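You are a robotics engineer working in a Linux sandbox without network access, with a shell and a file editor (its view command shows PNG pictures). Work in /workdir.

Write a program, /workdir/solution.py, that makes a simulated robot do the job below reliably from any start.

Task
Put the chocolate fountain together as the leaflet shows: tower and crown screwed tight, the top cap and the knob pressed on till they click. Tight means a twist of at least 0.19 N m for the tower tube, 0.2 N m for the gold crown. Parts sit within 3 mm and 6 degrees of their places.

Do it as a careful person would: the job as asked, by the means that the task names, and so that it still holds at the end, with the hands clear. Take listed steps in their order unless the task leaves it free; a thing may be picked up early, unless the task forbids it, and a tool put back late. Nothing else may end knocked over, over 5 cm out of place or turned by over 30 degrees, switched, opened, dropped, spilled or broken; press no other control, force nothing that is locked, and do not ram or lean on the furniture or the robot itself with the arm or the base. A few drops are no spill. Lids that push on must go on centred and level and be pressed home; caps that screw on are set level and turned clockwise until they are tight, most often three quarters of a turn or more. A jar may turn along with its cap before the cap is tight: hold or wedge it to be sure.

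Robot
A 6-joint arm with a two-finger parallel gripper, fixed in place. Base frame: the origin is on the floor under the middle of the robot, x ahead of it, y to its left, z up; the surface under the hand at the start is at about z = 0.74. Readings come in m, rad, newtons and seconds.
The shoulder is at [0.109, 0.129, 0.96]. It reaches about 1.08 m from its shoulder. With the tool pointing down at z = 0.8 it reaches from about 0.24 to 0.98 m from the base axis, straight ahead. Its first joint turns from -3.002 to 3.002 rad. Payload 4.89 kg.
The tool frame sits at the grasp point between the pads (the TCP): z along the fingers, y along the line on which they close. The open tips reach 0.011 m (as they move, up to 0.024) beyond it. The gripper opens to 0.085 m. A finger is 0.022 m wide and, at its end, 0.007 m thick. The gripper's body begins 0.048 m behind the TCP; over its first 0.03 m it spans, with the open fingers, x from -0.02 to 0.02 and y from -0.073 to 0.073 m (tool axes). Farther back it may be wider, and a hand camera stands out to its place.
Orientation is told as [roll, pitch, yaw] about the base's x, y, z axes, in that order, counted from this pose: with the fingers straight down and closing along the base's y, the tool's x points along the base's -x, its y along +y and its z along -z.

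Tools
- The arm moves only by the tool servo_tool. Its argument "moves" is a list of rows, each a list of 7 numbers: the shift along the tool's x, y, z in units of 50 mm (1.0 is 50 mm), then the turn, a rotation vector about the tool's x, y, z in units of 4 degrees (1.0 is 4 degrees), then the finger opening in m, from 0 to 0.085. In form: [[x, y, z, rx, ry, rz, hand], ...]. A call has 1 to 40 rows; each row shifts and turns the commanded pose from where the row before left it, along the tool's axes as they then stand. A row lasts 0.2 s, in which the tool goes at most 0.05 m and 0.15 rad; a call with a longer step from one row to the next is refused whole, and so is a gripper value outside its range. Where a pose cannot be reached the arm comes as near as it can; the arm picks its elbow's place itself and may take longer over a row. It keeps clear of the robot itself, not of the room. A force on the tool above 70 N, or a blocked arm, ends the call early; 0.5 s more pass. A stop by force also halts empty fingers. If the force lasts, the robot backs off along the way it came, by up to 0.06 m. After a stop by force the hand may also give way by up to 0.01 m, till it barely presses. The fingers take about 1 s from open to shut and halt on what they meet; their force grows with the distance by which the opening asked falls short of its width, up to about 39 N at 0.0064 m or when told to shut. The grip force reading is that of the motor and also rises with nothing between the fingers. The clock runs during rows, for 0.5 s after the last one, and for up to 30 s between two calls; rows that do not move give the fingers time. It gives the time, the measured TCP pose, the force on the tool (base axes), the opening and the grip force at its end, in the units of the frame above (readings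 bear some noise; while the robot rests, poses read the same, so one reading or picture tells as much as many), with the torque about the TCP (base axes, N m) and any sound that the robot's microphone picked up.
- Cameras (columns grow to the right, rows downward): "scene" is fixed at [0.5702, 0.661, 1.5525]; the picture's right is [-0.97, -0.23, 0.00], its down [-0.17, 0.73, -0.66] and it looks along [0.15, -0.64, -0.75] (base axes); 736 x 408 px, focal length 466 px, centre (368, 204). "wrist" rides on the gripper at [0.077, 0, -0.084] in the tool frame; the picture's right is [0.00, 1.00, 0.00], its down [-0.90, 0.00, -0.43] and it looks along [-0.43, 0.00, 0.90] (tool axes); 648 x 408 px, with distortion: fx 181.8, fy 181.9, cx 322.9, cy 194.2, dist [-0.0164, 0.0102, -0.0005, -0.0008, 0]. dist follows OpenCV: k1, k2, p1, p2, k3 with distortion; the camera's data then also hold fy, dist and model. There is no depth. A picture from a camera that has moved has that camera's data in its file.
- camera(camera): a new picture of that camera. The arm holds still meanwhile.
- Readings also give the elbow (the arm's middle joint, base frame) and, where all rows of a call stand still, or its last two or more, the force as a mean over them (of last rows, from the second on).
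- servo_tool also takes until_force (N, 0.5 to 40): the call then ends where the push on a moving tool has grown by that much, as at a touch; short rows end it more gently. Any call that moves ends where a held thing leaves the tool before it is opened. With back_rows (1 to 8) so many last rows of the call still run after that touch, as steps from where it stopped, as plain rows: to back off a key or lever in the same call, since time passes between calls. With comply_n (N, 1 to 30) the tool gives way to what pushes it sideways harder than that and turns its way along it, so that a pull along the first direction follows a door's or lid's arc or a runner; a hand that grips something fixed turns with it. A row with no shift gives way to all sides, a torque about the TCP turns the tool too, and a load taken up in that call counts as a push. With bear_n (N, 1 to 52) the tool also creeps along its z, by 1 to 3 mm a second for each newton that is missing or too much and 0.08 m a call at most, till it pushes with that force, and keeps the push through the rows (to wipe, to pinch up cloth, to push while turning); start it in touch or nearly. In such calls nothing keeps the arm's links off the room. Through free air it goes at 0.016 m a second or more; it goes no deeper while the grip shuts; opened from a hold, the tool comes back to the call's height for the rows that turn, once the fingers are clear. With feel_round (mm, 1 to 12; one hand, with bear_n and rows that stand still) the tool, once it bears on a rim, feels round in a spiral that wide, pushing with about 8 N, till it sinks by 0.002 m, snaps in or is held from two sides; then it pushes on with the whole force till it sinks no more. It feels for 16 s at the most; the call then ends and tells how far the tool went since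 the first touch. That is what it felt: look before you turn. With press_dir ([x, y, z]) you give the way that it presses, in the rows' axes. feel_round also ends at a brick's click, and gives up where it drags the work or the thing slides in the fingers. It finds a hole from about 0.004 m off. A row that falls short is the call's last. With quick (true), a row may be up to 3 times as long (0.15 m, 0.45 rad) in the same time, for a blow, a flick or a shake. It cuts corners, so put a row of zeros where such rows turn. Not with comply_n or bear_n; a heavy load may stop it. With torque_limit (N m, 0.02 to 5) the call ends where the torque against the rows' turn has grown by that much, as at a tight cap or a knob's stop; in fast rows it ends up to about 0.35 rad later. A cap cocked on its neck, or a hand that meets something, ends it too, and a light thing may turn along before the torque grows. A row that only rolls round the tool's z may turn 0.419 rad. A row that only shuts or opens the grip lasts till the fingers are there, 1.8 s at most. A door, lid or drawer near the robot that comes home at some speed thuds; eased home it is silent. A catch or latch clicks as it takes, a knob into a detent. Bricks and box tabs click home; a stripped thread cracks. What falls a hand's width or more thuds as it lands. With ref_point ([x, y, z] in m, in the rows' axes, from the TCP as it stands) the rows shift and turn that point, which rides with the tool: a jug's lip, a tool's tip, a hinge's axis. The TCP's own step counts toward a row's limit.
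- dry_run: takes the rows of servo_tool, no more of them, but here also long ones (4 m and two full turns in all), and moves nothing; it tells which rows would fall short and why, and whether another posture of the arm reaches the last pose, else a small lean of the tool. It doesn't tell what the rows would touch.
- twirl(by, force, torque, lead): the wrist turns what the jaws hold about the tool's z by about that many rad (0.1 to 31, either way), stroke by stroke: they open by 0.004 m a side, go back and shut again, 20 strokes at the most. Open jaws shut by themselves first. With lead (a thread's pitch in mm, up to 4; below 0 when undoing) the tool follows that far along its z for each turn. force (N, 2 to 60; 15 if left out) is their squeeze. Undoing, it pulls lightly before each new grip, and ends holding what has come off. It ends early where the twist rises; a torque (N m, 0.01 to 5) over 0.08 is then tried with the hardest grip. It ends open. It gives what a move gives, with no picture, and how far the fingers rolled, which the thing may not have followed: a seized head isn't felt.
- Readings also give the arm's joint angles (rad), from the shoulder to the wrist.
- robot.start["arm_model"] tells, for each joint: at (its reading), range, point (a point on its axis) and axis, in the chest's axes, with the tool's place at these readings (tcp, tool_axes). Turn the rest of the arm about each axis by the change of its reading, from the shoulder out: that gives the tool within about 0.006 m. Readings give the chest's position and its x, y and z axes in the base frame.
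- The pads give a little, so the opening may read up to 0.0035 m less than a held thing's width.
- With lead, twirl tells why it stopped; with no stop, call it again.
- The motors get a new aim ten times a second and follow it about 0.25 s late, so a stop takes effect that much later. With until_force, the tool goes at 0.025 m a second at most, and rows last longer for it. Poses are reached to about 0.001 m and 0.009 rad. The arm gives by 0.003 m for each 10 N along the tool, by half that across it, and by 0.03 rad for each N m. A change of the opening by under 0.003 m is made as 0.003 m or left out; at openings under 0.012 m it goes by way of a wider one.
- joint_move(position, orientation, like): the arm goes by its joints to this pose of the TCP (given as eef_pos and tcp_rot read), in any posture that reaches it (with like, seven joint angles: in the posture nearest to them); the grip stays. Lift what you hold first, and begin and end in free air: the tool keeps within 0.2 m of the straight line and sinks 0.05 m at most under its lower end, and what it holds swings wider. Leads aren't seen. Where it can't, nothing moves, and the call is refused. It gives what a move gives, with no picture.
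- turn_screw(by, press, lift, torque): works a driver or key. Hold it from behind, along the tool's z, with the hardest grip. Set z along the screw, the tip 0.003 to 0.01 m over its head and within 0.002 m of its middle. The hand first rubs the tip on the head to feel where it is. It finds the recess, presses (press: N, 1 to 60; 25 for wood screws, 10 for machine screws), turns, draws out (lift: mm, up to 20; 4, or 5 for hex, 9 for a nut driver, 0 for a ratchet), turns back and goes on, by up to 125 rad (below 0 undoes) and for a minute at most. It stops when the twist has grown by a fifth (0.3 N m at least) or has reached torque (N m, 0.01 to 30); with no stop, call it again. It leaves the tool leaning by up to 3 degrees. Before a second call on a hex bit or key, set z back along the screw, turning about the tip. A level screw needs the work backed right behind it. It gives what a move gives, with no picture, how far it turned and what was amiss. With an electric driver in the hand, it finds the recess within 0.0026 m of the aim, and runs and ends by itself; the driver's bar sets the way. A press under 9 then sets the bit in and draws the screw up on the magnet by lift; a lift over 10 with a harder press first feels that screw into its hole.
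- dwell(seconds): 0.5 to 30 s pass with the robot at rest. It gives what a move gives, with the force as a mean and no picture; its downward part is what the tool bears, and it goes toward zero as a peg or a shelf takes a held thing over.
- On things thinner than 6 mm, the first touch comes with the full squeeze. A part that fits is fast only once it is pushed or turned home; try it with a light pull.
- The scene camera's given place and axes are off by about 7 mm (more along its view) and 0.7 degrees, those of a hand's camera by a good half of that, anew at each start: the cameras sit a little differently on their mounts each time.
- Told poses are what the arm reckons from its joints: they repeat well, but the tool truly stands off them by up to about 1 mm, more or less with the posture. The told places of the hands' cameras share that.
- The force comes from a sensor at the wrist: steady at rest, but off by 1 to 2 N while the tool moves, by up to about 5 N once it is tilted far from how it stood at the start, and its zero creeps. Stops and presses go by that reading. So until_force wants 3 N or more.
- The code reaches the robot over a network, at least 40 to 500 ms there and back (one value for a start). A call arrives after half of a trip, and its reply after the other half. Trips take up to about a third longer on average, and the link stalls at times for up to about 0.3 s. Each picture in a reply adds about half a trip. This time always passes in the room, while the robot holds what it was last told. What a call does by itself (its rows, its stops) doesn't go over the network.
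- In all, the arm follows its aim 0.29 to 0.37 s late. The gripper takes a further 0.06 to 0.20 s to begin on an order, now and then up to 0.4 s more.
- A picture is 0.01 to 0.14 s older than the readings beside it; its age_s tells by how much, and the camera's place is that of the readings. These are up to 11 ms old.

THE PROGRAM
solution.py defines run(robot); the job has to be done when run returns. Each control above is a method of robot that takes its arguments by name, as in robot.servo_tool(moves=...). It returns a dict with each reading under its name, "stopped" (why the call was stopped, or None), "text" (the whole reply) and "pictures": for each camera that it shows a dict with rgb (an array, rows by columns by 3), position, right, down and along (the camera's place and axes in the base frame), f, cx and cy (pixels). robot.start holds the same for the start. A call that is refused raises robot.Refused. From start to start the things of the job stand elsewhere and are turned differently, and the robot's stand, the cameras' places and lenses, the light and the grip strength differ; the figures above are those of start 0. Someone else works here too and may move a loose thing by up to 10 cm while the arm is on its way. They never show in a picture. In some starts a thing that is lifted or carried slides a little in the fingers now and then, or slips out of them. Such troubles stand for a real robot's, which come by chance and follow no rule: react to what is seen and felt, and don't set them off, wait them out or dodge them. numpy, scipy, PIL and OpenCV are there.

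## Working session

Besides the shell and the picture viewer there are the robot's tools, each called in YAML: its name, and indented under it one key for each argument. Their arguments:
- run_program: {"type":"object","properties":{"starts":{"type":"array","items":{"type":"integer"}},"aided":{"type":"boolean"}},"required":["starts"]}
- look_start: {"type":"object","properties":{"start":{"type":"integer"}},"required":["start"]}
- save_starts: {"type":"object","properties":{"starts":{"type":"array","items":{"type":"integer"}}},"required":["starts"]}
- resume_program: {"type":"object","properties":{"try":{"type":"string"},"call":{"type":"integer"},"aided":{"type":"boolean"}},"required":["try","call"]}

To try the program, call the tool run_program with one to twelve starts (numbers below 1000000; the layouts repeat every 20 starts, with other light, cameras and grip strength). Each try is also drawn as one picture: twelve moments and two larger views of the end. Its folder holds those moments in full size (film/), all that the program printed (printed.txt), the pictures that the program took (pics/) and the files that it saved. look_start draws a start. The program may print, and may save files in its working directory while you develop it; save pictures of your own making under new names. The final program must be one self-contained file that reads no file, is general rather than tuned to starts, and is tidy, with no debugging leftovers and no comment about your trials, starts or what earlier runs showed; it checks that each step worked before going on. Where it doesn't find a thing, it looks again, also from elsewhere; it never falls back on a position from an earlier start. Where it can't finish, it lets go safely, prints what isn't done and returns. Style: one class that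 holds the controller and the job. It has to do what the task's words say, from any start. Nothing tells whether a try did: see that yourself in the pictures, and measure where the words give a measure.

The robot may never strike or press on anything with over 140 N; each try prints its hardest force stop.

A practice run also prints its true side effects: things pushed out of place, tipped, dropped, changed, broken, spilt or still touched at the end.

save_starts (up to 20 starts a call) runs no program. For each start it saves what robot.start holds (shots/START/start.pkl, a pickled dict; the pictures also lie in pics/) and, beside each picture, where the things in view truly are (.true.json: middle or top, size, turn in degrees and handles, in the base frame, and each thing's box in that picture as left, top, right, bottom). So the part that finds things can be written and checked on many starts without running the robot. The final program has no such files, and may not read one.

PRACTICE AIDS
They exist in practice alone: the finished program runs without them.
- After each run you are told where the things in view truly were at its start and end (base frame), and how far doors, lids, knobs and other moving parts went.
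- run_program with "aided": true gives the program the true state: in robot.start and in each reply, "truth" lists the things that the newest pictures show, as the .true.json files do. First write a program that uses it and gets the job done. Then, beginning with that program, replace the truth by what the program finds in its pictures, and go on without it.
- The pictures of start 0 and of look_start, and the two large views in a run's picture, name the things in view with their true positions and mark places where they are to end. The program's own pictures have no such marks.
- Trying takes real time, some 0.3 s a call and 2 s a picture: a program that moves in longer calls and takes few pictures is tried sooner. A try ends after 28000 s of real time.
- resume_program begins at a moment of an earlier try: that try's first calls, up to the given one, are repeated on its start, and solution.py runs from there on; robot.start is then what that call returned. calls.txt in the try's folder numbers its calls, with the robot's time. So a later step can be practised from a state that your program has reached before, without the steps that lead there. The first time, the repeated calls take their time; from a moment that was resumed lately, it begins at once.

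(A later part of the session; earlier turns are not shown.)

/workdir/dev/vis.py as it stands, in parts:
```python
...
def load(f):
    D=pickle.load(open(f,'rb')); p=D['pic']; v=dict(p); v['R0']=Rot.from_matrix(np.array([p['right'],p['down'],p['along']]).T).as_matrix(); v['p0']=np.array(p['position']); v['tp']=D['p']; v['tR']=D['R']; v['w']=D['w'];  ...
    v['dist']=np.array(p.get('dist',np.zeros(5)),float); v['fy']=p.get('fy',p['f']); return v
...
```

```bash
cd /workdir && cat dev/harness.py dev/off.py dev/truth.py dev/sim.py solution.py; cat /tmp/t4.py /tmp/t7.py
```

```text
import sys,pickle,time; sys.path.insert(0,'/workdir/dev')
from fountain import *
class Dev(Fountain):
    n=0; verbose=False; truth=None; tag=''
    def read(s,reply):
        super().read(reply)
        if reply.get('truth'):
            s.truth=reply['truth']
        if s.verbose or reply.get('stopped') or 'heard' in reply.get('text','') or 'out of reach' in reply.get('text',''): s.show()
    def show(s,tag=''):
        o=s.reply; extra=[l for l in o['text'].split('\n') if l.split(':')[0] not in ('time_s','eef_pos','tcp_rot','contact_force','torque','gripper_width','gripper_force','joint angles','elbow','chest position','chest axes',"joints allow a turn about the tool's z of")]
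        print(tag or s.tag,'t',o['time_s'],'p',o['eef_pos'],'F',o['contact_force'],'T',o['torque'],'w',o['gripper_width'],o['gripper_force'],'|',extra,flush=True)
    def view(s,picture,on_hand):
        seen=super().view(picture,on_hand); seen.n=s.n
        pic=dict(picture); rgb=pic.pop('rgb')
        cv2.imwrite('v%03d.png'%s.n,rgb[:,:,::-1])
        pickle.dump(dict(pic=pic,on_hand=on_hand,pos=s.pos,rot=s.rot,width=s.width,truth=s.reply.get('truth'),tag=s.tag,mount=s.mount.copy(),time=s.reply['time_s'],
            things={k:(b.kind,b.pos,b.rot) for k,b in s.things.items()},held=s.held and (s.held.kind,s.held.pos,s.held.rot)),open('v%03d.pkl'%s.n,'wb'))
        s.n+=1
        return seen
import sys,pickle,time; sys.path.insert(0,'/workdir/dev')
from fountain import *
import fountain
from truth import *
class Fake:
    def __init__(s,st): s.start=pickle.load(open(f'/workdir/shots/{st%20}/start.pkl','rb'))
def true_axis(s):
    b=named(truth(s),'fountain base')[0]; y=np.radians(b['yaw']+90)
    return np.array([b['centre'][0]+0.03*np.cos(y),b['centre'][1]+0.03*np.sin(y),0.74]),y
def draw(F,seen,bodies,k=2,box=None,col=(0,0,255),mask=False):
    im=np.clip(seen.rgb[:,:,::-1],0,255).astype('u1').copy()
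    if mask: im[seen.free==0]=im[seen.free==0]//2+np.array([60,0,0],'u1')
    x0,y0,x1,y1=box or (0,0,im.shape[1],im.shape[0])
    im=cv2.warpAffine(im,np.array([[k,0,-k*x0],[0,k,-k*y0]],float),(int((x1-x0)*k),int((y1-y0)*k)),flags=cv2.INTER_CUBIC)
    for b in bodies:
        P,T=F.outline(b,seen); px,vis=F.project(seen,P)
        for q in px[vis]: cv2.circle(im,(int((q.real-x0)*k*16),int((q.imag-y0)*k*16)),14,col,-1,cv2.LINE_AA,4)
    return im
def crop(F,seen,b,size=None,out=240,others=(),show=True):
    c=b.pos+b.rot@b.shape.middle; px=F.project(seen,c[None])[0][0]
    if size is None: size=2.6*b.shape.reach*seen.lens[0,0]/max(((c-F.eye(seen)[0])@F.eye(seen)[1])[2],0.03)
    return cv2.resize(draw(F,seen,[b,*others] if show else [],out/size,(px.real-size/2,px.imag-size/2,px.real+size/2,px.imag+size/2)),(out,out))
def sheet(ims,cols,out='/tmp/v/a.png'):
    ims=list(ims)
    while len(ims)%cols: ims.append(ims[0]*0)
    cv2.imwrite(out,np.vstack([np.hstack(ims[i:i+cols]) for i in range(0,len(ims),cols)]))
def label(im,t): cv2.putText(im,str(t),(3,13),0,0.45,(0,0,0),3); cv2.putText(im,str(t),(3,13),0,0.45,(0,255,0),1); return im
import glob,os
KIND={'auger':'auger','tower tube':'tube','pierced guard ring':'guard','large fountain tier':'large tier','middle fountain tier':'middle tier','small fountain tier':'small tier','black spacer':'spacer','gold crown':'crown','white top cap':'cap','red knob':'knob'}
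def rundir(s,pre='01[456]'): return sorted(glob.glob(f'/workdir/runs/{pre}_start{s}'))[-1]
def loadview(F,f,keep_mount=True):
    D=pickle.load(open(f,'rb')); F.pos,F.rot,F.width=D['pos'],D['rot'],D['width']
    if not keep_mount: F.mount=D['mount']
    v=F.view(dict(D['pic'],rgb=cv2.imread(f[:-3]+'png')[:,:,::-1]),D['on_hand']); v.tag=D['tag']; v.truth=D['truth']; v.D=D; v.n=int(f[-7:-4]); return v
def loadrun(F,d,tags=None):
    out=[]
    for f in sorted(glob.glob(d+'/v*.pkl')):
        if tags is None or pickle.load(open(f,'rb'))['tag'].split()[0] in tags: out.append(loadview(F,f))
    return out
def yawof(b): return np.degrees(np.arctan2(b.rot[1,0],b.rot[0,0]))
def wrap(a): return (a+180)%360-180
def setup(s,tags=('scene','cal','over')):
    F=Fountain(Fake(s)); st=pickle.load(open(f'/tmp/st{s}.pkl','rb')); F.mount=st['mount']; F.balance=st['balance']
    F.things={k:thing(*b) for k,b in st['things'].items()}
    return F,loadrun(F,rundir(s),tags)
def closeviews(s,V):
    G={}
    for v in V:
        if v.tag.startswith('close'): G.setdefault(v.tag,[]).append(v)
    for tag,W in G.items():
        w=tag.split(); k=' '.join(w[1:-2]); xy=np.array(w[-2:],float)
        t=[t for t in truth(s) if KIND.get(t['name'])==k and np.allclose(t['centre'][:2],xy,atol=1e-3)][0]
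        now=[u for u in W[-1].truth if u['name']==t['name'] and np.allclose(u['centre'],t['centre'],atol=2e-3)]
        if now: yield k,t,W
def rhmap(F,b,views,rs,hs):
    a=np.arange(48)*np.pi/24; R,H=np.meshgrid(rs,hs)
    P=np.stack([R[...,None]*np.cos(a),R[...,None]*np.sin(a),H[...,None]+0*a],-1)*MM@b.rot.T+b.pos; T=np.c_[-np.sin(a),np.cos(a),0*a]@b.rot.T
    out=0
    for v in views:
        px,vis,n=F.project(v,P,T+0*P); px=px.reshape(-1,48); n=n.reshape(-1,48)*0.5
        g=lambda p:cv2.remap(v.rgb,p.real.astype('f4'),p.imag.astype('f4'),cv2.INTER_CUBIC)
        d=np.linalg.norm(g(px+n)-g(px-n),axis=2); out=out+(np.sqrt(d)*vis.reshape(-1,48)).mean(1).reshape(R.shape)
    return out
import json,numpy as np
def truth(s):
    T={}
    for c in ('scene','wrist'):
        for t in json.load(open(f'/workdir/shots/{s%20}/pics/000_{c}.true.json'))['things']:
            T[(t['name'],tuple(t['centre']))]=t
    return list(T.values())
def named(T,n): return [t for t in T if t['name']==n]
# kinematic stand-in for offline planning checks
import sys; sys.path.insert(0,'/workdir/dev')
from off import *
class Kin(Fake):
    def __init__(s,st):
        super().__init__(st); s.F=Fountain(s); s.t=0; s.rep=dict(s.start); s.p=s.F.pos.copy(); s.R=s.F.rot.copy(); s.w=0.085; s.log=[]
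    def out(s):
        q=s.F.inverse(s.p,s.R)
        return dict(s.start,time_s=round(s.t,1),eef_pos=list(s.p),tcp_rot=list(Rotation.from_matrix(s.R@DOWNWARD).as_euler('xyz')),gripper_width=s.w,**{'joint angles':list(np.insert(q,2,0))})
    def servo_tool(s,moves,**k):
        for m in moves:
            m=np.array(m); assert np.linalg.norm(m[:3])<=1.0001 and (np.linalg.norm(m[3:6])*4*DEG<=0.15 or np.abs(m[:5]).max()<1e-9),m
            s.p=s.p+s.R@m[:3]*0.05; s.R=s.R@turn(m[3:6]*4*DEG); s.w=m[6]; s.t+=0.2
        s.t+=0.5
        return s.out()
    def camera(s,camera): return s.out()
import sys; sys.path.insert(0,'/workdir/dev')
from harness import *
KIND={'auger':'auger','tower tube':'tube','pierced guard ring':'guard','large fountain tier':'large tier','middle fountain tier':'middle tier','small fountain tier':'small tier','black spacer':'spacer','gold crown':'crown','white top cap':'cap','red knob':'knob'}
def run(robot):
    t0=time.time(); F=Dev(robot); T=[t for t in robot.start['truth'] if t['name'] in KIND]
    T=list({(t['name'],tuple(t['centre'])):t for t in T}.values())
    F.tag='scene'; v=F.view(robot.start['pictures']['scene'],False)
    F.things['bowl']=F.spot_bowl(v); F.things['leaflet']=F.spot_leaflet([v])
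    F.tag='cal'; V=F.calibrate(); b=F.things['bowl']
    F.things['control box']=c=F.spot_box(V)
    print('bowl',b.pos.round(4),round(b.score,2),'mount',(F.mount*1e3).round(1),'box',np.degrees(np.arctan2(c.rot[1,0],c.rot[0,0])).round(1),round(c.score,2))
    F.tag='over'; V+=F.overview(); print('t',F.reply['time_s'],len(V),round(time.time()-t0))
    for i,t in enumerate(T):
        k=KIND[t['name']]
        if t['tilt']<45: F.things[i.__str__()]=thing(k,[*t['centre'][:2],t['centre'][2]-SHAPES[k].height/2])
    F.floor=0.79
    T.sort(key=lambda t:np.arctan2(t['centre'][1],t['centre'][0]))
    for t in T:
        k=KIND[t['name']]; F.tag='close %s %.3f %.3f'%(k,*t['centre'][:2]); P=np.array(t['centre']); W=[]
        own=[n for n,b in F.things.items() if np.linalg.norm(b.pos[:2]-P[:2])<0.001]
        for j in range(2):
            w=F.peer(P,0.2 if k in('auger','tube') else 0.17,W,skip=own)
            if w: W.append(w)
            else: print('no view',k)
    print('t',F.reply['time_s'],F.n,round(time.time()-t0))
import sys; sys.path.insert(0,'/workdir/dev')
from off import *
ims=[]
for s in range(20):
    F=Fountain(Fake(s)); V=loadrun(F,rundir(s),('scene','cal','over')); t=time.time(); A,y=true_axis(s)
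    F.things['bowl']=F.spot_bowl(V[0]); L0=F.spot_leaflet(V[:1]); F.solve_mount(V[1:6]); b=F.things['bowl']; m0=F.mount.copy()
    F.things['control box']=c=F.spot_box(V[1:])
    L=F.things['leaflet']=F.best_upright('leaflet',V[1:],F.grid(L0.pos,(0.04,0.04),0.008)[:,None],np.radians(yawof(L0)+np.arange(-6,7,2)),2,[0.03, 0.03, 0.002, 0.005, 0.005, 0.1],2)
    W=F.without(V[1:],[b,L]); t1=time.time()
    B1=F.things['tier board']=F.spot_board('tier board',1,W); B2=F.things['peg board']=F.spot_board('peg board',-1,W)
    F.adjust([b,B1,B2],V[1:],STANDING,(2,1.5,1.2,1.2,1.2),calibrate=True); b.score=F.score(b,V[1:])
    T=truth(s); au=named(T,'auger')[0]; tu=named(T,'tower tube')[0]
    print(s,F.balance.round(2),np.round((b.pos-A)*1e3,1),round(b.score,2),np.round(F.mount*1e3,1),np.round((F.mount-m0)*1e3,1),'box',round(wrap(yawof(c)-np.degrees(y)),1),round(c.score,2),'leaf',np.round(about('z',y).T@(L.pos-A)*1e3),round(L.score,2),
      'brd',round(B1.pos[2]*1e3,1),round(B2.pos[2]*1e3,1),round(B1.score,2),round(B2.score,2),round(wrap(yawof(B1)-au['yaw']-90),1),np.round(B1.rot.T@(np.array(au['centre'])-B1.pos)*1e3)[:2],np.round(B2.rot.T@(np.array(tu['centre'])-B2.pos)*1e3)[:2] if tu['tilt']<5 else '',round(t1-t,1),round(time.time()-t1,1))
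    pickle.dump(dict(mount=F.mount,balance=F.balance,things={k:(b.kind,b.pos,b.rot) for k,b in F.things.items()}),open(f'/tmp/st{s}.pkl','wb'))
    ims.append(label(cv2.resize(draw(F,W[0],F.things.values(),1),(486,306),interpolation=cv2.INTER_AREA),s))
sheet(ims,4)
import sys; sys.path.insert(0,'/workdir/dev')
from off import *
for s in map(int,sys.argv[1:]):
    F,V=setup(s,('cal','over')); t=time.time(); c=F.things['control box']
    W=F.without(V,[F.things[k] for k in ('bowl','leaflet','control box')])
    P=F.busy(W,F.grid(c.pos+c.rot@[0.01,0,0],(0.26,0.5),0.003,c.rot),0.15); out=''
    for k in ('large tier','middle tier','small tier','guard','spacer','crown','cap','knob'):
        C=F.candidates(k,W,P,4); T=[t for t in truth(s) if KIND.get(t['name'])==k]; good=[];bad=[0]
        for b in C:
            e=[np.linalg.norm(middle(b)-t['centre']) for t in T]; i=np.argmin(e)
            (good if e[i]<0.012 else bad).append((b.score,e[i],np.degrees(angle_between(b.rot[:,2],UP))-T[i]['tilt']) if e[i]<0.012 else b.score)
        out+=' | %s '%k[:3]+','.join('%.2f %.0f %+.0f'%(g[0],g[1]*1e3,g[2]) for g in good[:len(T)])+' /%.2f'%max(bad)
    print(s,out,round(time.time()-t),flush=True)
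```

```bash
cd /workdir && sed -n 255,490p dev/fountain.py
```

```text
    def inverse(self, pos, rot):
        """Joint angles in the elbow-up posture for TCP poses; NaN where there are none."""
        z = rot[..., 2]
        third = pos - TOOL * z - self.shoulder
        with np.errstate(invalid='ignore'):
            q1 = np.arctan2(third[..., 1], third[..., 0]) - np.arcsin(WRIST_SIDE / np.hypot(third[..., 0], third[..., 1]))
            out = np.stack([np.cos(q1), np.sin(q1), 0 * q1], -1)
            q5 = np.arccos(np.clip(np.sum(z * np.cross(UP, out), -1), -1, 1))
            pitch = np.arctan2(-np.sum(z * out, -1), -z[..., 2] + 0 * q1)
            ahead = np.cos(pitch)[..., None] * out - np.sin(pitch)[..., None] * UP
            wrist = third - WRIST_AHEAD * ahead
            a, b = np.sum(wrist * out, -1), wrist[..., 2]
            q3 = np.arccos((a * a + b * b - UPPER_ARM ** 2 - FOREARM ** 2) / (2 * UPPER_ARM * FOREARM))
        q2 = np.arctan2(a, b) - np.arctan2(FOREARM * np.sin(q3), UPPER_ARM + FOREARM * np.cos(q3))
        q6 = np.arctan2(-np.sum(rot[..., 0] * np.cross(z, ahead), -1), -np.sum(rot[..., 0] * ahead, -1))
        return np.stack([q1, q2, q3, q2 + q3 - pitch, q5, q6], -1)

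    @staticmethod
    def allowed(q):
        pitch = q[..., 1] + q[..., 2] - q[..., 3]
        return np.all((q > JOINT_LOW) & (q < JOINT_HIGH), -1) & (pitch > -2.1) & (pitch < 1.1)

    def gaps(self, q, balls, skip=()):
        """The least gap, up to 5 cm, between the robot and its surroundings in each posture."""
        arm = self.forward(np.reshape(q, (-1, 6)))
        centres = np.concatenate([arm.pos[:, None] + balls[:, :3] @ arm.rot.transpose(0, 2, 1), arm.centres], 1)
        radii = np.concatenate([balls[:, 3], arm.radii])
        bottoms = centres[..., 2] - radii
        least = np.minimum(bottoms.min(1) - self.floor, 0.05)
        for name, body in self.things.items():
            if name in skip:
                continue
            top = middle(body)[2] + (0.01 if 'board' in name else body.shape.reach)
            posture, ball = np.nonzero(bottoms < top + 0.05)
            near = np.linalg.norm(centres[posture, ball] - middle(body), axis=1) < body.shape.reach + radii[ball] + 0.05
            posture, ball = posture[near], ball[near]
            np.minimum.at(least, posture, distance(body, centres[posture, ball]) - radii[ball])
        return least.reshape(np.shape(q)[:-1])

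    def moving_balls(self, opening=None):
        """Balls on the hand and on what it holds, in the tool frame."""
        balls = hand_balls(self.width if self.held else self.opening if opening is None else opening)
        if not self.held:
            return balls
        points = self.held.shape.skin
        return np.vstack([balls, np.c_[self.held.pos + points @ self.held.rot.T, np.full(len(points), 0.002)]])

    # ------------------------------------------------------------------ motion

    def read(self, reply):
        self.reply = reply
        self.pos = np.array(reply['eef_pos'], float)
        self.rot = Rotation.from_euler('xyz', reply['tcp_rot']).as_matrix() @ DOWNWARD
        self.joints = np.delete(np.array(reply['joint angles'], float), 2)
        self.width = float(reply['gripper_width'])
        self.force = np.array(reply['contact_force'], float)
        self.torque = np.array(reply['torque'], float)

    def send(self, rows, **options):
        """Runs rows (shift, turn) at the present opening; tells whether all of them ran."""
        moves = [[*map(float, row[:3] / 0.05), *map(float, row[3:] / (4 * DEG)), float(self.opening)] for row in rows]
        self.read(self.robot.servo_tool(moves=moves, **options))
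        return not self.reply['stopped']

    def follow(self, pos, rot, step=0.045, swing=0.14, **options):
        """Leads the TCP from where it is through the given poses, easing in and out."""
        pos = np.vstack([self.pos, pos])
        rot = Rotation.from_matrix(np.vstack([self.rot[None], np.reshape(rot, (-1, 3, 3))]))
        effort = np.maximum(np.linalg.norm(np.diff(pos, axis=0), axis=1) / step, (rot[:-1].inv() * rot[1:]).magnitude() / swing)
        marks = np.append(0, np.cumsum(effort + 1e-6))
        count = int(np.ceil(marks[-1] + (1 if marks[-1] > 0.5 else 0)))
        shares = np.ones(count)
        shares[[0, -1]] = 0.5
        stops = np.minimum(np.append(0, np.cumsum(shares)) / shares.sum(), 1) * marks[-1]
        places = np.stack([np.interp(stops, marks, c) for c in pos.T], 1)
        axes = Slerp(marks, rot)(stops)
        rows = np.c_[axes[:-1].inv().apply(np.diff(places, axis=0)), (axes[:-1].inv() * axes[1:]).as_rotvec()]
        return all(self.send(rows[i:i + 40], **options) for i in range(0, len(rows), 40))

    def move(self, pos, rot=None, **options):
        """A straight move; tells whether it ran to its end."""
        return self.follow([pos], [self.rot if rot is None else rot], **options)

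    def settle(self, pos, rot):
        """Trims the pose until it is the wanted one."""
        for _ in range(3):
            if np.linalg.norm(pos - self.pos) < 0.0005 and Rotation.from_matrix(self.rot.T @ rot).magnitude() < 0.006:
                break
            self.move(pos, rot)

    def route(self, start, goal, balls):
        """Postures that lead from start to goal clear of everything, or None."""
        rise = np.array([0, -1, 0, -1, 0, 0])
        fold = np.array([0, -1, 1.3, 0.3, 0, 0])
        detours = [np.zeros(6)] + [way * size for size in (0.08, 0.18, 0.32, 0.5) for way in (rise, rise + fold / 2)]
        plans = sorted(([start, start + a, goal + b, goal] for a, b in product(detours, repeat=2)),
                       key=lambda plan: np.abs(np.diff(plan, axis=0))[:, :3].sum())
        ends = self.gaps(np.array([start, goal]), balls)
        for margin in (0.03, 0.012):
            for plan in plans:
                legs = [np.linspace(a, b, 1 + int(np.ceil(np.abs(b - a) @ [50, 45, 35, 16, 16, 8])))[1:] for a, b in zip(plan, plan[1:])]
                path = np.vstack([start] + legs)
                if len(path) < 2 or not self.allowed(path[len(legs[0]) + 1:]).all():
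                    continue
                way = np.linalg.norm(self.forward(path).pos[:, None] - self.forward(path[[0, -1]]).pos, axis=2)
                needed = np.minimum(margin, (ends - 0.002 + 0.15 * way).min(1))
                if (self.gaps(path[::4], balls) >= needed[::4]).all() and (self.gaps(path, balls) >= needed).all():
                    return path
        return None

    def travel(self, goal):
        """Goes to a posture round all that is in the way; tells whether it got there."""
        if np.abs(goal - self.joints).max() < 0.01:
            return True
        path = self.route(self.joints, goal, self.moving_balls())
        if path is None:
            return False
        poses = self.forward(path[1:])
        return self.follow(poses.pos, poses.rot) and np.linalg.norm(self.pos - poses.pos[-1]) < 0.01

    def grip(self, opening):
        self.opening = float(np.clip(opening, 0, OPEN))
        self.send(np.zeros((1, 6)))

    # ------------------------------------------------------------------ pictures

    def view(self, picture, on_hand):
        """A picture without distortion, with its camera's data and its edges."""
        lens = np.array([[picture['f'], 0, picture['cx']], [0, picture.get('fy', picture['f']), picture['cy']], [0, 0, 1]])
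        rgb = np.array(picture['rgb'], np.float32)
        free = np.pad(np.ones((rgb.shape[0] - 2, rgb.shape[1] - 2), np.uint8), 1)
        if 'dist' in picture:
            maps = cv2.initUndistortRectifyMap(lens, np.array(picture['dist'], float), None, lens, rgb.shape[1::-1], cv2.CV_32FC1)
            rgb = cv2.remap(rgb, *maps, cv2.INTER_CUBIC, borderMode=cv2.BORDER_REPLICATE)
            free = cv2.remap(free, *maps, cv2.INTER_NEAREST)
            free[[0, -1]] = free[:, [0, -1]] = 0
        axes = np.array([picture['right'], picture['down'], picture['along']], float).T
        seen = Record(lens=lens, told_pos=np.array(picture['position'], float), on_hand=on_hand,
                      told_rot=Rotation.from_matrix(axes).as_matrix(), free=free, blurred={})
        if on_hand:
            balls = hand_balls(min(self.width, OPEN))
            eye, facing = self.eye(seen)
            local = (self.pos + balls[:, :3] @ self.rot.T - eye) @ facing
            for (x, y, z), radius in zip(local, balls[:, 3] + 0.0015):
                if z > radius + 0.015:
                    centre = (lens @ [x / z, y / z, 1])[:2]
                    cv2.circle(seen.free, tuple(map(int, centre.round())), int(lens[0, 0] * radius * np.hypot(z, np.hypot(x, y) / 2) / z ** 2), 0, -1)
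        seen.free = cv2.erode(seen.free, np.ones((5, 5), np.uint8))
        seen.rgb = cv2.GaussianBlur(rgb, (0, 0), 0.6) * (160 / np.percentile(rgb[::4, ::4][seen.free[::4, ::4] > 0], 75))
        slope = cv2.Sobel(seen.rgb, -1, 1, 0) / 8 + 1j * cv2.Sobel(seen.rgb, -1, 0, 1) / 8
        doubled = (slope ** 2).sum(2)
        strength = np.abs(doubled)
        seen.edges = (doubled / (strength + 40) * seen.free).astype(np.complex64)
        return seen

    def look(self, camera='wrist'):
        reply = self.robot.camera(camera=camera)
        if 'eef_pos' in reply:
            self.read(reply)
        return self.view(reply['pictures'][camera], camera == 'wrist')

    def eye(self, seen):
        """The camera's place and axes, corrected for how it sits on its mount."""
        if not seen.on_hand:
            return seen.told_pos, seen.told_rot
        return seen.told_pos + seen.told_rot @ self.mount[:3], seen.told_rot @ turn(self.mount[3:])

    def project(self, seen, points, tangents=None):
        """Pixels of points as complex numbers, whether they are in sight, and their edges' normals."""
        eye, facing = self.eye(seen)
        local = (points - eye) @ facing
        depth = np.maximum(local[..., 2], 1e-3)
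        x, y = local[..., 0] / depth, local[..., 1] / depth
        pixels = x * seen.lens[0, 0] + seen.lens[0, 2] + 1j * (y * seen.lens[1, 1] + seen.lens[1, 2])
        visible = (self.pick(seen.free, pixels) > 0) & (depth > 0.02)
        if tangents is None:
            return pixels, visible
        t = tangents @ facing
        normals = (t[..., 1] - y * t[..., 2]) - 1j * (t[..., 0] - x * t[..., 2])
        return pixels, visible, normals / np.maximum(np.abs(normals), 1e-9)

    @staticmethod
    def pick(image, pixels):
        rows, columns = image.shape[:2]
        return image[np.clip(pixels.imag + 0.5, 0, rows - 1).astype(int), np.clip(pixels.real + 0.5, 0, columns - 1).astype(int)]

    def outline(self, body, seen):
        """Points and tangents of the edges that a thing turns to a camera."""
        form, eye = body.shape, self.eye(seen)[0]
        local = (eye - body.pos) @ body.rot
        r, h, dr, dh = form.strips.T
        cosine = (r + dr * (local[2] - h) / dh) / max(np.hypot(local[0], local[1]), 1e-6)
        r, h, dr, dh = np.tile(form.strips[np.abs(cosine) < 0.98], (2, 1)).T
        half = np.arccos(cosine[np.abs(cosine) < 0.98])
        a = np.arctan2(local[1], local[0]) + np.append(half, -half)
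        points = body.pos + np.vstack([form.points, np.c_[r * np.cos(a), r * np.sin(a), h]]) @ body.rot.T
        tangents = np.vstack([form.tangents, np.c_[dr * np.cos(a), dr * np.sin(a), dh]]) @ body.rot.T
        if form.half_width:
            return points, tangents
        sight = points[:, None] + unit(eye - points)[:, None] * np.arange(0.002, 2 * form.reach, 0.002)[:, None]
        shown = distance(body, sight).min(1) > -0.0007
        return points[shown], tangents[shown]

    def agreement(self, seen, points, tangents, blur=0.0):
        """How well the picture's edges agree with model edges, and which of these are in sight."""
        if blur and blur not in seen.blurred:
            parts = np.dstack([seen.edges.real, seen.edges.imag])
            seen.blurred[blur] = cv2.GaussianBlur(parts, (0, 0), blur).view(np.complex64)[..., 0]
        edges = seen.blurred.get(blur, seen.edges)
        pixels, visible, normals = self.project(seen, points, tangents)
        return (self.pick(edges, pixels) * normals.conj() ** 2).real * visible, visible

    def score(self, body, views):
        """The share of a thing's outline that the pictures bear out."""
        found = [self.agreement(seen, *self.outline(body, seen)) for seen in views]
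        edges = sum(f[0].sum() for f in found) / (sum(f[1].sum() for f in found) + 10)
        return edges * self.colouring(body.shape, views, body.pos[None], body.rot[None])[0]

    def tint(self, seen, pixels, colour):
        """How much the pixels have of a colour, from 0 to 1."""
        red, green, blue = np.moveaxis(self.pick(seen.rgb, pixels) * (self.balance if seen.on_hand else 1) + 8, -1, 0)
        light, warmth, yellow = (red + green + blue) / 3 - 8, (red - blue) / (red + blue), (green - blue) / (green + blue)
        if colour == 'red':
            return ramp((red - green) / (red + green) - np.maximum(yellow, 0), 0.06, 0.15)
        if colour == 'gold':
            return ramp(yellow, 0.15, 0.3)
        if colour == 'blue':
            return ramp(warmth, -0.04, -0.12)
        if colour == 'black':
            return ramp(light, 110, 60)
        grey = ramp(np.abs(warmth - 0.01), 0.11, 0.05)
        return grey * ramp(light, 90, 130) if colour == 'white' else grey

    def colouring(self, form, views, pos, rot):
        """How well the pictures show a thing's colour at many poses, from 0.2 to 1."""
```

View /workdir/start0/pics/000_scene.png

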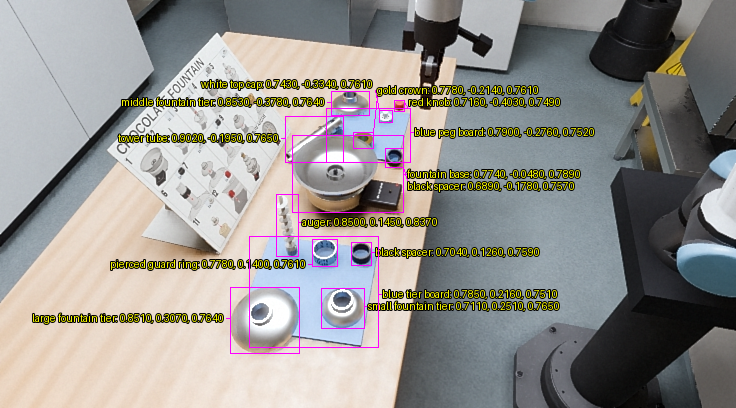

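```bash
cd /workdir && cat /tmp/tab.py; python3 /tmp/tab.py 2>&1 | head -80; python3 - <<'E'
import json
T=json.load(open('/workdir/shots/0/pics/000_scene.true.json'))
for t in T['things']: print(t)
print({k:v for k,v in T.items() if k!='things'})
E
```

```text
import json,pickle,numpy as np
for s in range(20):
    d=pickle.load(open(f'shots/{s}/start.pkl','rb'))
    T={}
    for c in ('scene','wrist'):
        for t in json.load(open(f'shots/{s}/pics/000_{c}.true.json'))['things']:
            T[(t['name'],tuple(t['centre']))]=t
    b=[t for t in T.values() if t['name']=='fountain base'][0]
    a=np.radians(b['yaw']+90); R=np.array([[np.cos(a),np.sin(a)],[-np.sin(a),np.cos(a)]])
    print('== start',s,'eef',d['eef_pos'],d['tcp_rot'],'base',b['centre'],b['yaw'],b['size'],'cam',d['scene']['position'] if 'scene' in d else d['pictures']['scene']['position'])
    for t in sorted(T.values(),key=lambda t:t['name']):
        if t is b: continue
        r=R@(np.array(t['centre'][:2])-b['centre'][:2])
        print('  %-22s rel %6.3f %6.3f  r=%.2f z %.3f-%.3f tilt %3d yaw %4d %s'%(t['name'],*r,np.hypot(*t['centre'][:2]),*t['foot_top_z'],t['tilt'],(t['yaw']-b['yaw']+180)%360-180,t['size'] if s<3 else ''))
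== start 0 eef [0.6138, -0.0684, 1.0468] [0.0, 0.0, 0.0] base [0.774, -0.048, 0.789] -90.0 [0.185, 0.245, 0.098] cam [0.5702 0.661  1.5525]
  auger                  rel  0.076  0.193  r=0.86 z 0.748-0.926 tilt   0 yaw    4 [0.024, 0.024, 0.178]
  black spacer           rel -0.070  0.174  r=0.72 z 0.748-0.770 tilt   0 yaw  -21 [0.041, 0.041, 0.022]
  black spacer           rel -0.085 -0.130  r=0.71 z 0.738-0.776 tilt  18 yaw -178 [0.041, 0.041, 0.022]
  blue peg board         rel  0.016 -0.228  r=0.84 z 0.740-0.764 tilt   0 yaw    0 [0.2, 0.22, 0.024]
  blue tier board        rel  0.011  0.264  r=0.81 z 0.740-0.762 tilt   0 yaw    4 [0.22, 0.24, 0.022]
  gold crown             rel  0.004 -0.166  r=0.81 z 0.748-0.774 tilt   0 yaw    0 [0.05, 0.05, 0.026]
  large fountain tier    rel  0.077  0.355  r=0.90 z 0.740-0.788 tilt   6 yaw   63 [0.128, 0.128, 0.034]
  middle fountain tier   rel  0.079 -0.330  r=0.93 z 0.737-0.790 tilt   7 yaw  151 [0.104, 0.104, 0.034]
  pierced guard ring     rel  0.004  0.188  r=0.79 z 0.748-0.774 tilt   0 yaw    4 [0.049, 0.049, 0.026]
  red knob               rel -0.058 -0.355  r=0.82 z 0.740-0.759 tilt   0 yaw  -76 [0.027, 0.027, 0.019]
  small fountain tier    rel -0.063  0.299  r=0.75 z 0.748-0.782 tilt   0 yaw    4 [0.081, 0.081, 0.034]
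  tower tube             rel  0.128 -0.147  r=0.92 z 0.736-0.793 tilt  96 yaw  146 [0.04, 0.04, 0.172]
  white top cap          rel -0.031 -0.286  r=0.81 z 0.748-0.774 tilt   0 yaw   86 [0.036, 0.036, 0.026]
== start 1 eef [-0.0234, -0.587, 1.0603] [0.0, 0.0, 0.0] base [0.37, -0.643, 0.789] -131.0 [0.185, 0.245, 0.098] cam [0.3667 0.4676 1.5816]
  auger                  rel  0.100  0.159  r=0.81 z 0.748-0.926 tilt   0 yaw   -8 [0.024, 0.024, 0.178]
  black spacer           rel  0.022  0.292  r=0.72 z 0.748-0.770 tilt   0 yaw   61 [0.041, 0.041, 0.022]
  black spacer           rel -0.090 -0.138  r=0.72 z 0.737-0.778 tilt  20 yaw -180 [0.041, 0.041, 0.022]
  gold crown             rel  0.000 -0.171  r=0.81 z 0.748-0.774 tilt   0 yaw   -4 [0.05, 0.05, 0.026]
  large fountain tier    rel  0.176  0.340  r=0.88 z 0.738-0.785 tilt   4 yaw   76 [0.128, 0.128, 0.034]
  middle fountain tier   rel  0.053 -0.277  r=0.92 z 0.748-0.782 tilt   0 yaw   -4 [0.104, 0.104, 0.034]
  pierced guard ring     rel  0.040  0.162  r=0.75 z 0.748-0.774 tilt   0 yaw   63 [0.049, 0.049, 0.026]
  red knob               rel -0.067 -0.350  r=0.87 z 0.740-0.759 tilt   0 yaw  -93 [0.027, 0.027, 0.019]
  small fountain tier    rel -0.066  0.352  r=0.64 z 0.740-0.784 tilt   7 yaw  -36 [0.081, 0.081, 0.034]
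  tower tube             rel  0.071 -0.177  r=0.88 z 0.748-0.920 tilt   0 yaw   -4 [0.04, 0.04, 0.172]
  white top cap          rel -0.038 -0.266  r=0.84 z 0.748-0.774 tilt   0 yaw  -80 [0.036, 0.036, 0.026]
== start 2 eef [0.5594, -0.0335, 1.0963] [0.0, 0.0, -0.002] base [0.75, -0.256, 0.789] -87.0 [0.185, 0.245, 0.098] cam [ 0.4441 -0.7205  1.6022]
  auger                  rel  0.120  0.195  r=0.86 z 0.748-0.926 tilt   0 yaw   10 [0.024, 0.024, 0.178]
  black spacer           rel -0.054  0.196  r=0.69 z 0.748-0.770 tilt   0 yaw  -73 [0.041, 0.041, 0.022]
  black spacer           rel -0.076 -0.146  r=0.79 z 0.740-0.776 tilt  22 yaw  -96 [0.041, 0.041, 0.022]
  blue tier board        rel  0.049  0.258  r=0.79 z 0.740-0.762 tilt   0 yaw   10 [0.22, 0.24, 0.022]
  gold crown             rel  0.027 -0.150  r=0.88 z 0.748-0.774 tilt   0 yaw   -4 [0.05, 0.05, 0.026]
  large fountain tier    rel  0.108  0.353  r=0.85 z 0.737-0.791 tilt   6 yaw  116 [0.128, 0.128, 0.034]
  middle fountain tier   rel  0.080 -0.256  r=0.98 z 0.748-0.782 tilt   0 yaw   -4 [0.104, 0.104, 0.034]
  pierced guard ring     rel  0.050  0.182  r=0.79 z 0.748-0.774 tilt   0 yaw   10 [0.049, 0.049, 0.026]
  red knob               rel -0.024 -0.341  r=0.95 z 0.740-0.759 tilt   0 yaw  -92 [0.027, 0.027, 0.019]
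  small fountain tier    rel -0.048  0.323  r=0.69 z 0.748-0.782 tilt   0 yaw -122 [0.081, 0.081, 0.034]
  tower tube             rel  0.142 -0.130  r=0.98 z 0.738-0.792 tilt  95 yaw  176 [0.04, 0.04, 0.172]
  white top cap          rel -0.025 -0.213  r=0.87 z 0.748-0.774 tilt   0 yaw   -4 [0.036, 0.036, 0.026]
== start 3 eef [0.4758, 0.013, 1.0091] [0.0, 0.0, 0.0] base [0.722, -0.205, 0.789] -95.0 [0.185, 0.245, 0.098] cam [ 0.4209 -0.6383  1.6285]
  auger                  rel  0.055  0.179  r=0.79 z 0.748-0.926 tilt   0 yaw   12 
  black spacer           rel  0.123  0.166  r=0.86 z 0.738-0.774 tilt  16 yaw  109 
  black spacer           rel  0.150 -0.147  r=0.93 z 0.739-0.774 tilt  18 yaw  -95 
  blue tier board        rel -0.019  0.240  r=0.72 z 0.740-0.762 tilt   0 yaw   12 
  gold crown             rel  0.020 -0.158  r=0.81 z 0.748-0.774 tilt   0 yaw    5 
  large fountain tier    rel  0.039  0.308  r=0.79 z 0.748-0.782 tilt   0 yaw -156 
  middle fountain tier   rel  0.088 -0.254  r=0.92 z 0.748-0.782 tilt   0 yaw    5 
  pierced guard ring     rel -0.015  0.164  r=0.72 z 0.748-0.774 tilt   0 yaw   12 
  red knob               rel  0.058 -0.345  r=0.93 z 0.740-0.759 tilt   0 yaw   39 
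  small fountain tier    rel -0.114  0.263  r=0.63 z 0.748-0.782 tilt   0 yaw -113 
  tower tube             rel  0.092 -0.152  r=0.88 z 0.748-0.920 tilt   0 yaw    5 
  white top cap          rel -0.044 -0.239  r=0.79 z 0.748-0.774 tilt   0 yaw   17 
== start 4 eef [0.0417, -0.5587, 1.0887] [0.0, 0.0, 0.0] base [0.331, -0.678, 0.789] -133.0 [0.185, 0.245, 0.098] cam [-0.7112 -1.0175  1.6577]
  auger                  rel  0.101  0.182  r=0.81 z 0.748-0.926 tilt   0 yaw    1 
  black spacer           rel -0.066  0.186  r=0.64 z 0.748-0.770 tilt   0 yaw  120 
  black spacer           rel -0.093 -0.159  r=0.75 z 0.737-0.779 tilt  23 yaw   24 
  gold crown             rel -0.106 -0.310  r=0.83 z 0.739-0.777 tilt  15 yaw   -3 
  large fountain tier    rel  0.115  0.349  r=0.82 z 0.738-0.789 tilt   6 yaw   29 
  middle fountain tier   rel  0.073 -0.349  r=0.99 z 0.738-0.789 tilt   7 yaw   56 
  pierced guard ring     rel  0.009  0.167  r=0.72 z 0.748-0.774 tilt   0 yaw   85 
  red knob               rel -0.074 -0.247  r=0.82 z 0.748-0.767 tilt   0 yaw    9 
  small fountain tier    rel -0.078  0.317  r=0.63 z 0.748-0.782 tilt   0 yaw  -63 
  tower tube             rel  0.149 -0.179  r=0.96 z 0.732-0.794 tilt  86 yaw   64 
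  white top cap          rel  0.032 -0.231  r=0.89 z 0.748-0.774 tilt   0 yaw -104 
== start 5 eef [0.0392, -0.5232, 1.0741] [0.0, 0.0, 0.0] base [0.474, -0.615, 0.789] -135.0 [0.185, 0.245, 0.098] cam [0.5602 0.2489 1.4172]
  auger                  rel  0.095  0.169  r=0.87 z 0.748-0.926 tilt   0 yaw   -2 
  black spacer           rel -0.098  0.149  r=0.67 z 0.738-0.773 tilt  13 yaw   51 
  black spacer           rel -0.091 -0.135  r=0.72 z 0.740-0.773 tilt  17 yaw  154 
  gold crown             rel  0.008 -0.164  r=0.82 z 0.748-0.774 tilt   0 yaw    0 
  large fountain tier    rel  0.092  0.351  r=0.90 z 0.748-0.782 tilt   0 yaw   85 
  middle fountain tier   rel  0.105 -0.297  r=0.96 z 0.737-0.790 tilt   7 yaw  -96 
  pierced guard ring     rel  0.023  0.172  r=0.80 z 0.748-0.774 tilt   0 yaw   -2 
  red knob               rel -0.025 -0.281  r=0.84 z 0.748-0.767 tilt   0 yaw  -33 
  small fountain tier    rel -0.071  0.305  r=0.73 z 0.748-0.782 tilt   0 yaw -121 
  tower tube             rel  0.081 -0.164  r=0.89 z 0.748-0.920 tilt   0 yaw    0 
  white top cap          rel -0.083 -0.339  r=0.82 z 0.736-0.778 tilt  24 yaw  -73 
== start 6 eef [0.4523, 0.2624, 1.0178] [0.0, -0.002, -0.002] base [0.77, -0.1, 0.789] -90.0 [0.185, 0.245, 0.098] cam [ 0.2789 -0.7473  1.9089]
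  auger                  rel  0.080  0.161  r=0.85 z 0.748-0.926 tilt   0 yaw    0 
  black spacer           rel  0.152  0.136  r=0.92 z 0.740-0.772 tilt  14 yaw   -5 
  black spacer           rel  0.130 -0.146  r=0.93 z 0.738-0.773 tilt  14 yaw  -27 
{'name': 'fountain base', 'centre': [0.774, -0.048, 0.789], 'size': [0.185, 0.245, 0.098], 'yaw': -90.0, 'tilt': 0, 'foot_top_z': [0.74, 0.838], 'box': [292, 135, 403, 212]}
{'name': 'auger', 'centre': [0.85, 0.145, 0.837], 'size': [0.024, 0.024, 0.178], 'yaw': -86.0, 'tilt': 0, 'foot_top_z': [0.748, 0.926], 'box': [276, 194, 298, 256]}
{'name': 'pierced guard ring', 'centre': [0.778, 0.14, 0.761], 'size': [0.049, 0.049, 0.026], 'yaw': -86.0, 'tilt': 0, 'foot_top_z': [0.748, 0.774], 'box': [312, 239, 337, 266]}
{'name': 'large fountain tier', 'centre': [0.851, 0.307, 0.764], 'size': [0.128, 0.128, 0.034], 'yaw': -27.0, 'tilt': 6, 'foot_top_z': [0.74, 0.788], 'box': [230, 287, 299, 353]}
{'name': 'black spacer', 'centre': [0.704, 0.126, 0.759], 'size': [0.041, 0.041, 0.022], 'yaw': -111.0, 'tilt': 0, 'foot_top_z': [0.748, 0.77], 'box': [351, 242, 371, 265]}
{'name': 'middle fountain tier', 'centre': [0.853, -0.378, 0.764], 'size': [0.104, 0.104, 0.034], 'yaw': 61.0, 'tilt': 7, 'foot_top_z': [0.737, 0.79], 'box': [331, 91, 369, 115]}
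{'name': 'black spacer', 'centre': [0.689, -0.178, 0.757], 'size': [0.041, 0.041, 0.022], 'yaw': 92.0, 'tilt': 18, 'foot_top_z': [0.738, 0.776], 'box': [385, 148, 403, 167]}
{'name': 'small fountain tier', 'centre': [0.711, 0.251, 0.765], 'size': [0.081, 0.081, 0.034], 'yaw': -86.0, 'tilt': 0, 'foot_top_z': [0.748, 0.782], 'box': [321, 288, 364, 328]}
{'name': 'tower tube', 'centre': [0.902, -0.195, 0.765], 'size': [0.04, 0.04, 0.172], 'yaw': 56.0, 'tilt': 96, 'foot_top_z': [0.736, 0.793], 'box': [285, 116, 343, 162]}
{'name': 'gold crown', 'centre': [0.778, -0.214, 0.761], 'size': [0.05, 0.05, 0.026], 'yaw': -90.0, 'tilt': 0, 'foot_top_z': [0.748, 0.774], 'box': [353, 132, 373, 148]}
{'name': 'white top cap', 'centre': [0.743, -0.334, 0.761], 'size': [0.036, 0.036, 0.026], 'yaw': -4.0, 'tilt': 0, 'foot_top_z': [0.748, 0.774], 'box': [379, 110, 392, 122]}
{'name': 'red knob', 'centre': [0.716, -0.403, 0.749], 'size': [0.027, 0.027, 0.019], 'yaw': -166.0, 'tilt': 0, 'foot_top_z': [0.74, 0.759], 'box': [394, 100, 404, 111]}
{'name': 'blue peg board', 'centre': [0.79, -0.276, 0.752], 'size': [0.2, 0.22, 0.024], 'yaw': -90.0, 'tilt': 0, 'foot_top_z': [0.74, 0.764], 'box': [326, 108, 410, 162]}
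{'name': 'blue tier board', 'centre': [0.785, 0.216, 0.751], 'size': [0.22, 0.24, 0.022], 'yaw': -86.0, 'tilt': 0, 'foot_top_z': [0.74, 0.762], 'box': [249, 236, 378, 347]}
{'time_s': 0.0}
```

```bash
cd /workdir && cat /tmp/t8.py; sed -n 488,512p dev/fountain.py; ls runs/013_start12 runs/013_start12/pics runs/012_start12/pics | head -60
```

```text
import sys; sys.path.insert(0,'/workdir/dev')
from off import *
M={}
for s in range(20):
    F,V=setup(s,('close','over'))
    for k,t,W in closeviews(s,V):
        if k in('auger','tube') or t['tilt']>0: continue
        b=F.fit(thing(k,np.array(t['centre'])-SHAPES[k].middle),W,[0.003,0.003,1e-4,1e-4,1e-4,1e-4],(2,1.5,1.2))
        b.pos[2]=round(t['foot_top_z'][0],3)+F.things['bowl'].pos[2]-0.74
        rs=np.arange(0,72 if 'tier' in k else 30,0.25); hs=np.arange(-4,38,0.5)
        O=[v for v in F.nearest([v for v in V if v.tag=='over'],b.pos,8) if angle_between(F.eye(v)[0]-b.pos,UP)>0.5][:2]
        M[k]=M.get(k,0)+rhmap(F,b,W+O,rs,hs)
ims=[]
for k,m in M.items():
    im=cv2.applyColorMap((np.clip((m-m.min())/(m.max()-m.min()),0,1)*255).astype('u1'),cv2.COLORMAP_TURBO)
    im=cv2.resize(im,None,fx=2,fy=4,interpolation=cv2.INTER_CUBIC)
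    cv2.polylines(im,[np.round((SHAPES[k].section*1e3+[0.06,4.2])*8).astype('i4')],True,(255,255,255))
    im=im[::-1].copy(); ims.append((k,label(im,k)))
    from scipy.ndimage import maximum_filter
    pk=np.argwhere((m==maximum_filter(m,(13,7)))&(m>m.min()+0.4*(m.max()-m.min())))
    print(k,[(p[1]*0.25,p[0]*0.5-4,round(m[tuple(p)]/m.max(),2)) for p in pk.tolist()])
a=np.hstack([i for k,i in ims if 'tier' in k]); b=np.hstack([i for k,i in ims if 'tier' not in k]); b=np.pad(b,((0,0),(0,a.shape[1]-b.shape[1]),(0,0)))
cv2.imwrite('/tmp/v/a.png',np.vstack([a,b]))

    def colouring(self, form, views, pos, rot):
        """How well the pictures show a thing's colour at many poses, from 0.2 to 1."""
        if not form.colour:
            return np.ones(len(pos))
        spots, total, count = pos[:, None] + form.spots @ np.swapaxes(rot, -1, -2), 0, 0
        for seen in views:
            pixels, visible = self.project(seen, spots)
            total, count = total + (self.tint(seen, pixels, form.colour) * visible).sum(1), count + visible.sum(1)
        return 0.2 + 0.8 * total / np.maximum(count, len(form.spots))

    def sweep(self, kind, views, pos, rot, blur):
        """Scores many poses of a thing at once, by its plainest edges and its colour."""
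        if len(pos) > 4000:
            return np.concatenate([self.sweep(kind, views, pos[i:i + 4000], rot[i:i + 4000], blur) for i in range(0, len(pos), 4000)])
        form, total, count = SHAPES[kind], 0, 0
        chosen = np.linspace(0, form.plain - 1, min(form.plain, 48 if len(form.strips) < 20 else 24)).astype(int)
        points = pos[:, None] + form.points[chosen] @ np.swapaxes(rot, -1, -2)
        tangents = form.tangents[chosen] @ np.swapaxes(rot, -1, -2)
        radii, heights = form.strips[form.strips[:, 3] > 0.95][1::3, :2].T[..., None]
        for seen in views:
            axis = rot[:, None, :, 2]
            side = unit(np.cross(axis, self.eye(seen)[0] - pos[:, None]))
            walls = np.hstack([pos[:, None] + heights * axis + way * radii * side for way in (-1, 1)])
            agreed, visible = self.agreement(seen, np.hstack([points, walls]), np.hstack([tangents, axis + 0 * walls]), blur)
runs/012_start12/pics:
103_wrist.json
103_wrist.png
105_wrist.json
105_wrist.png
108_wrist.json
108_wrist.png
113_wrist.json
113_wrist.png
115_wrist.json
115_wrist.png
119_wrist.json
119_wrist.png
122_wrist.json
122_wrist.png
125_wrist.json
125_wrist.png
128_wrist.json
128_wrist.png
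133_wrist.json
133_wrist.png
135_wrist.json
135_wrist.png
138_wrist.json
138_wrist.png
142_wrist.json
142_wrist.png
144_wrist.json
144_wrist.png
147_wrist.json
147_wrist.png
152_wrist.json
152_wrist.png
154_wrist.json
154_wrist.png
157_wrist.json
157_wrist.png
161_wrist.json
161_wrist.png
163_wrist.json
163_wrist.png
166_wrist.json
166_wrist.png
170_wrist.json
170_wrist.png
173_wrist.json
173_wrist.png
176_wrist.json
176_wrist.png

runs/013_start12:
calls.txt
cap0.pkl
cap0.png
cap1.pkl
cap1.png
crown0.pkl
crown0.png
crown1.pkl
crown1.png
```

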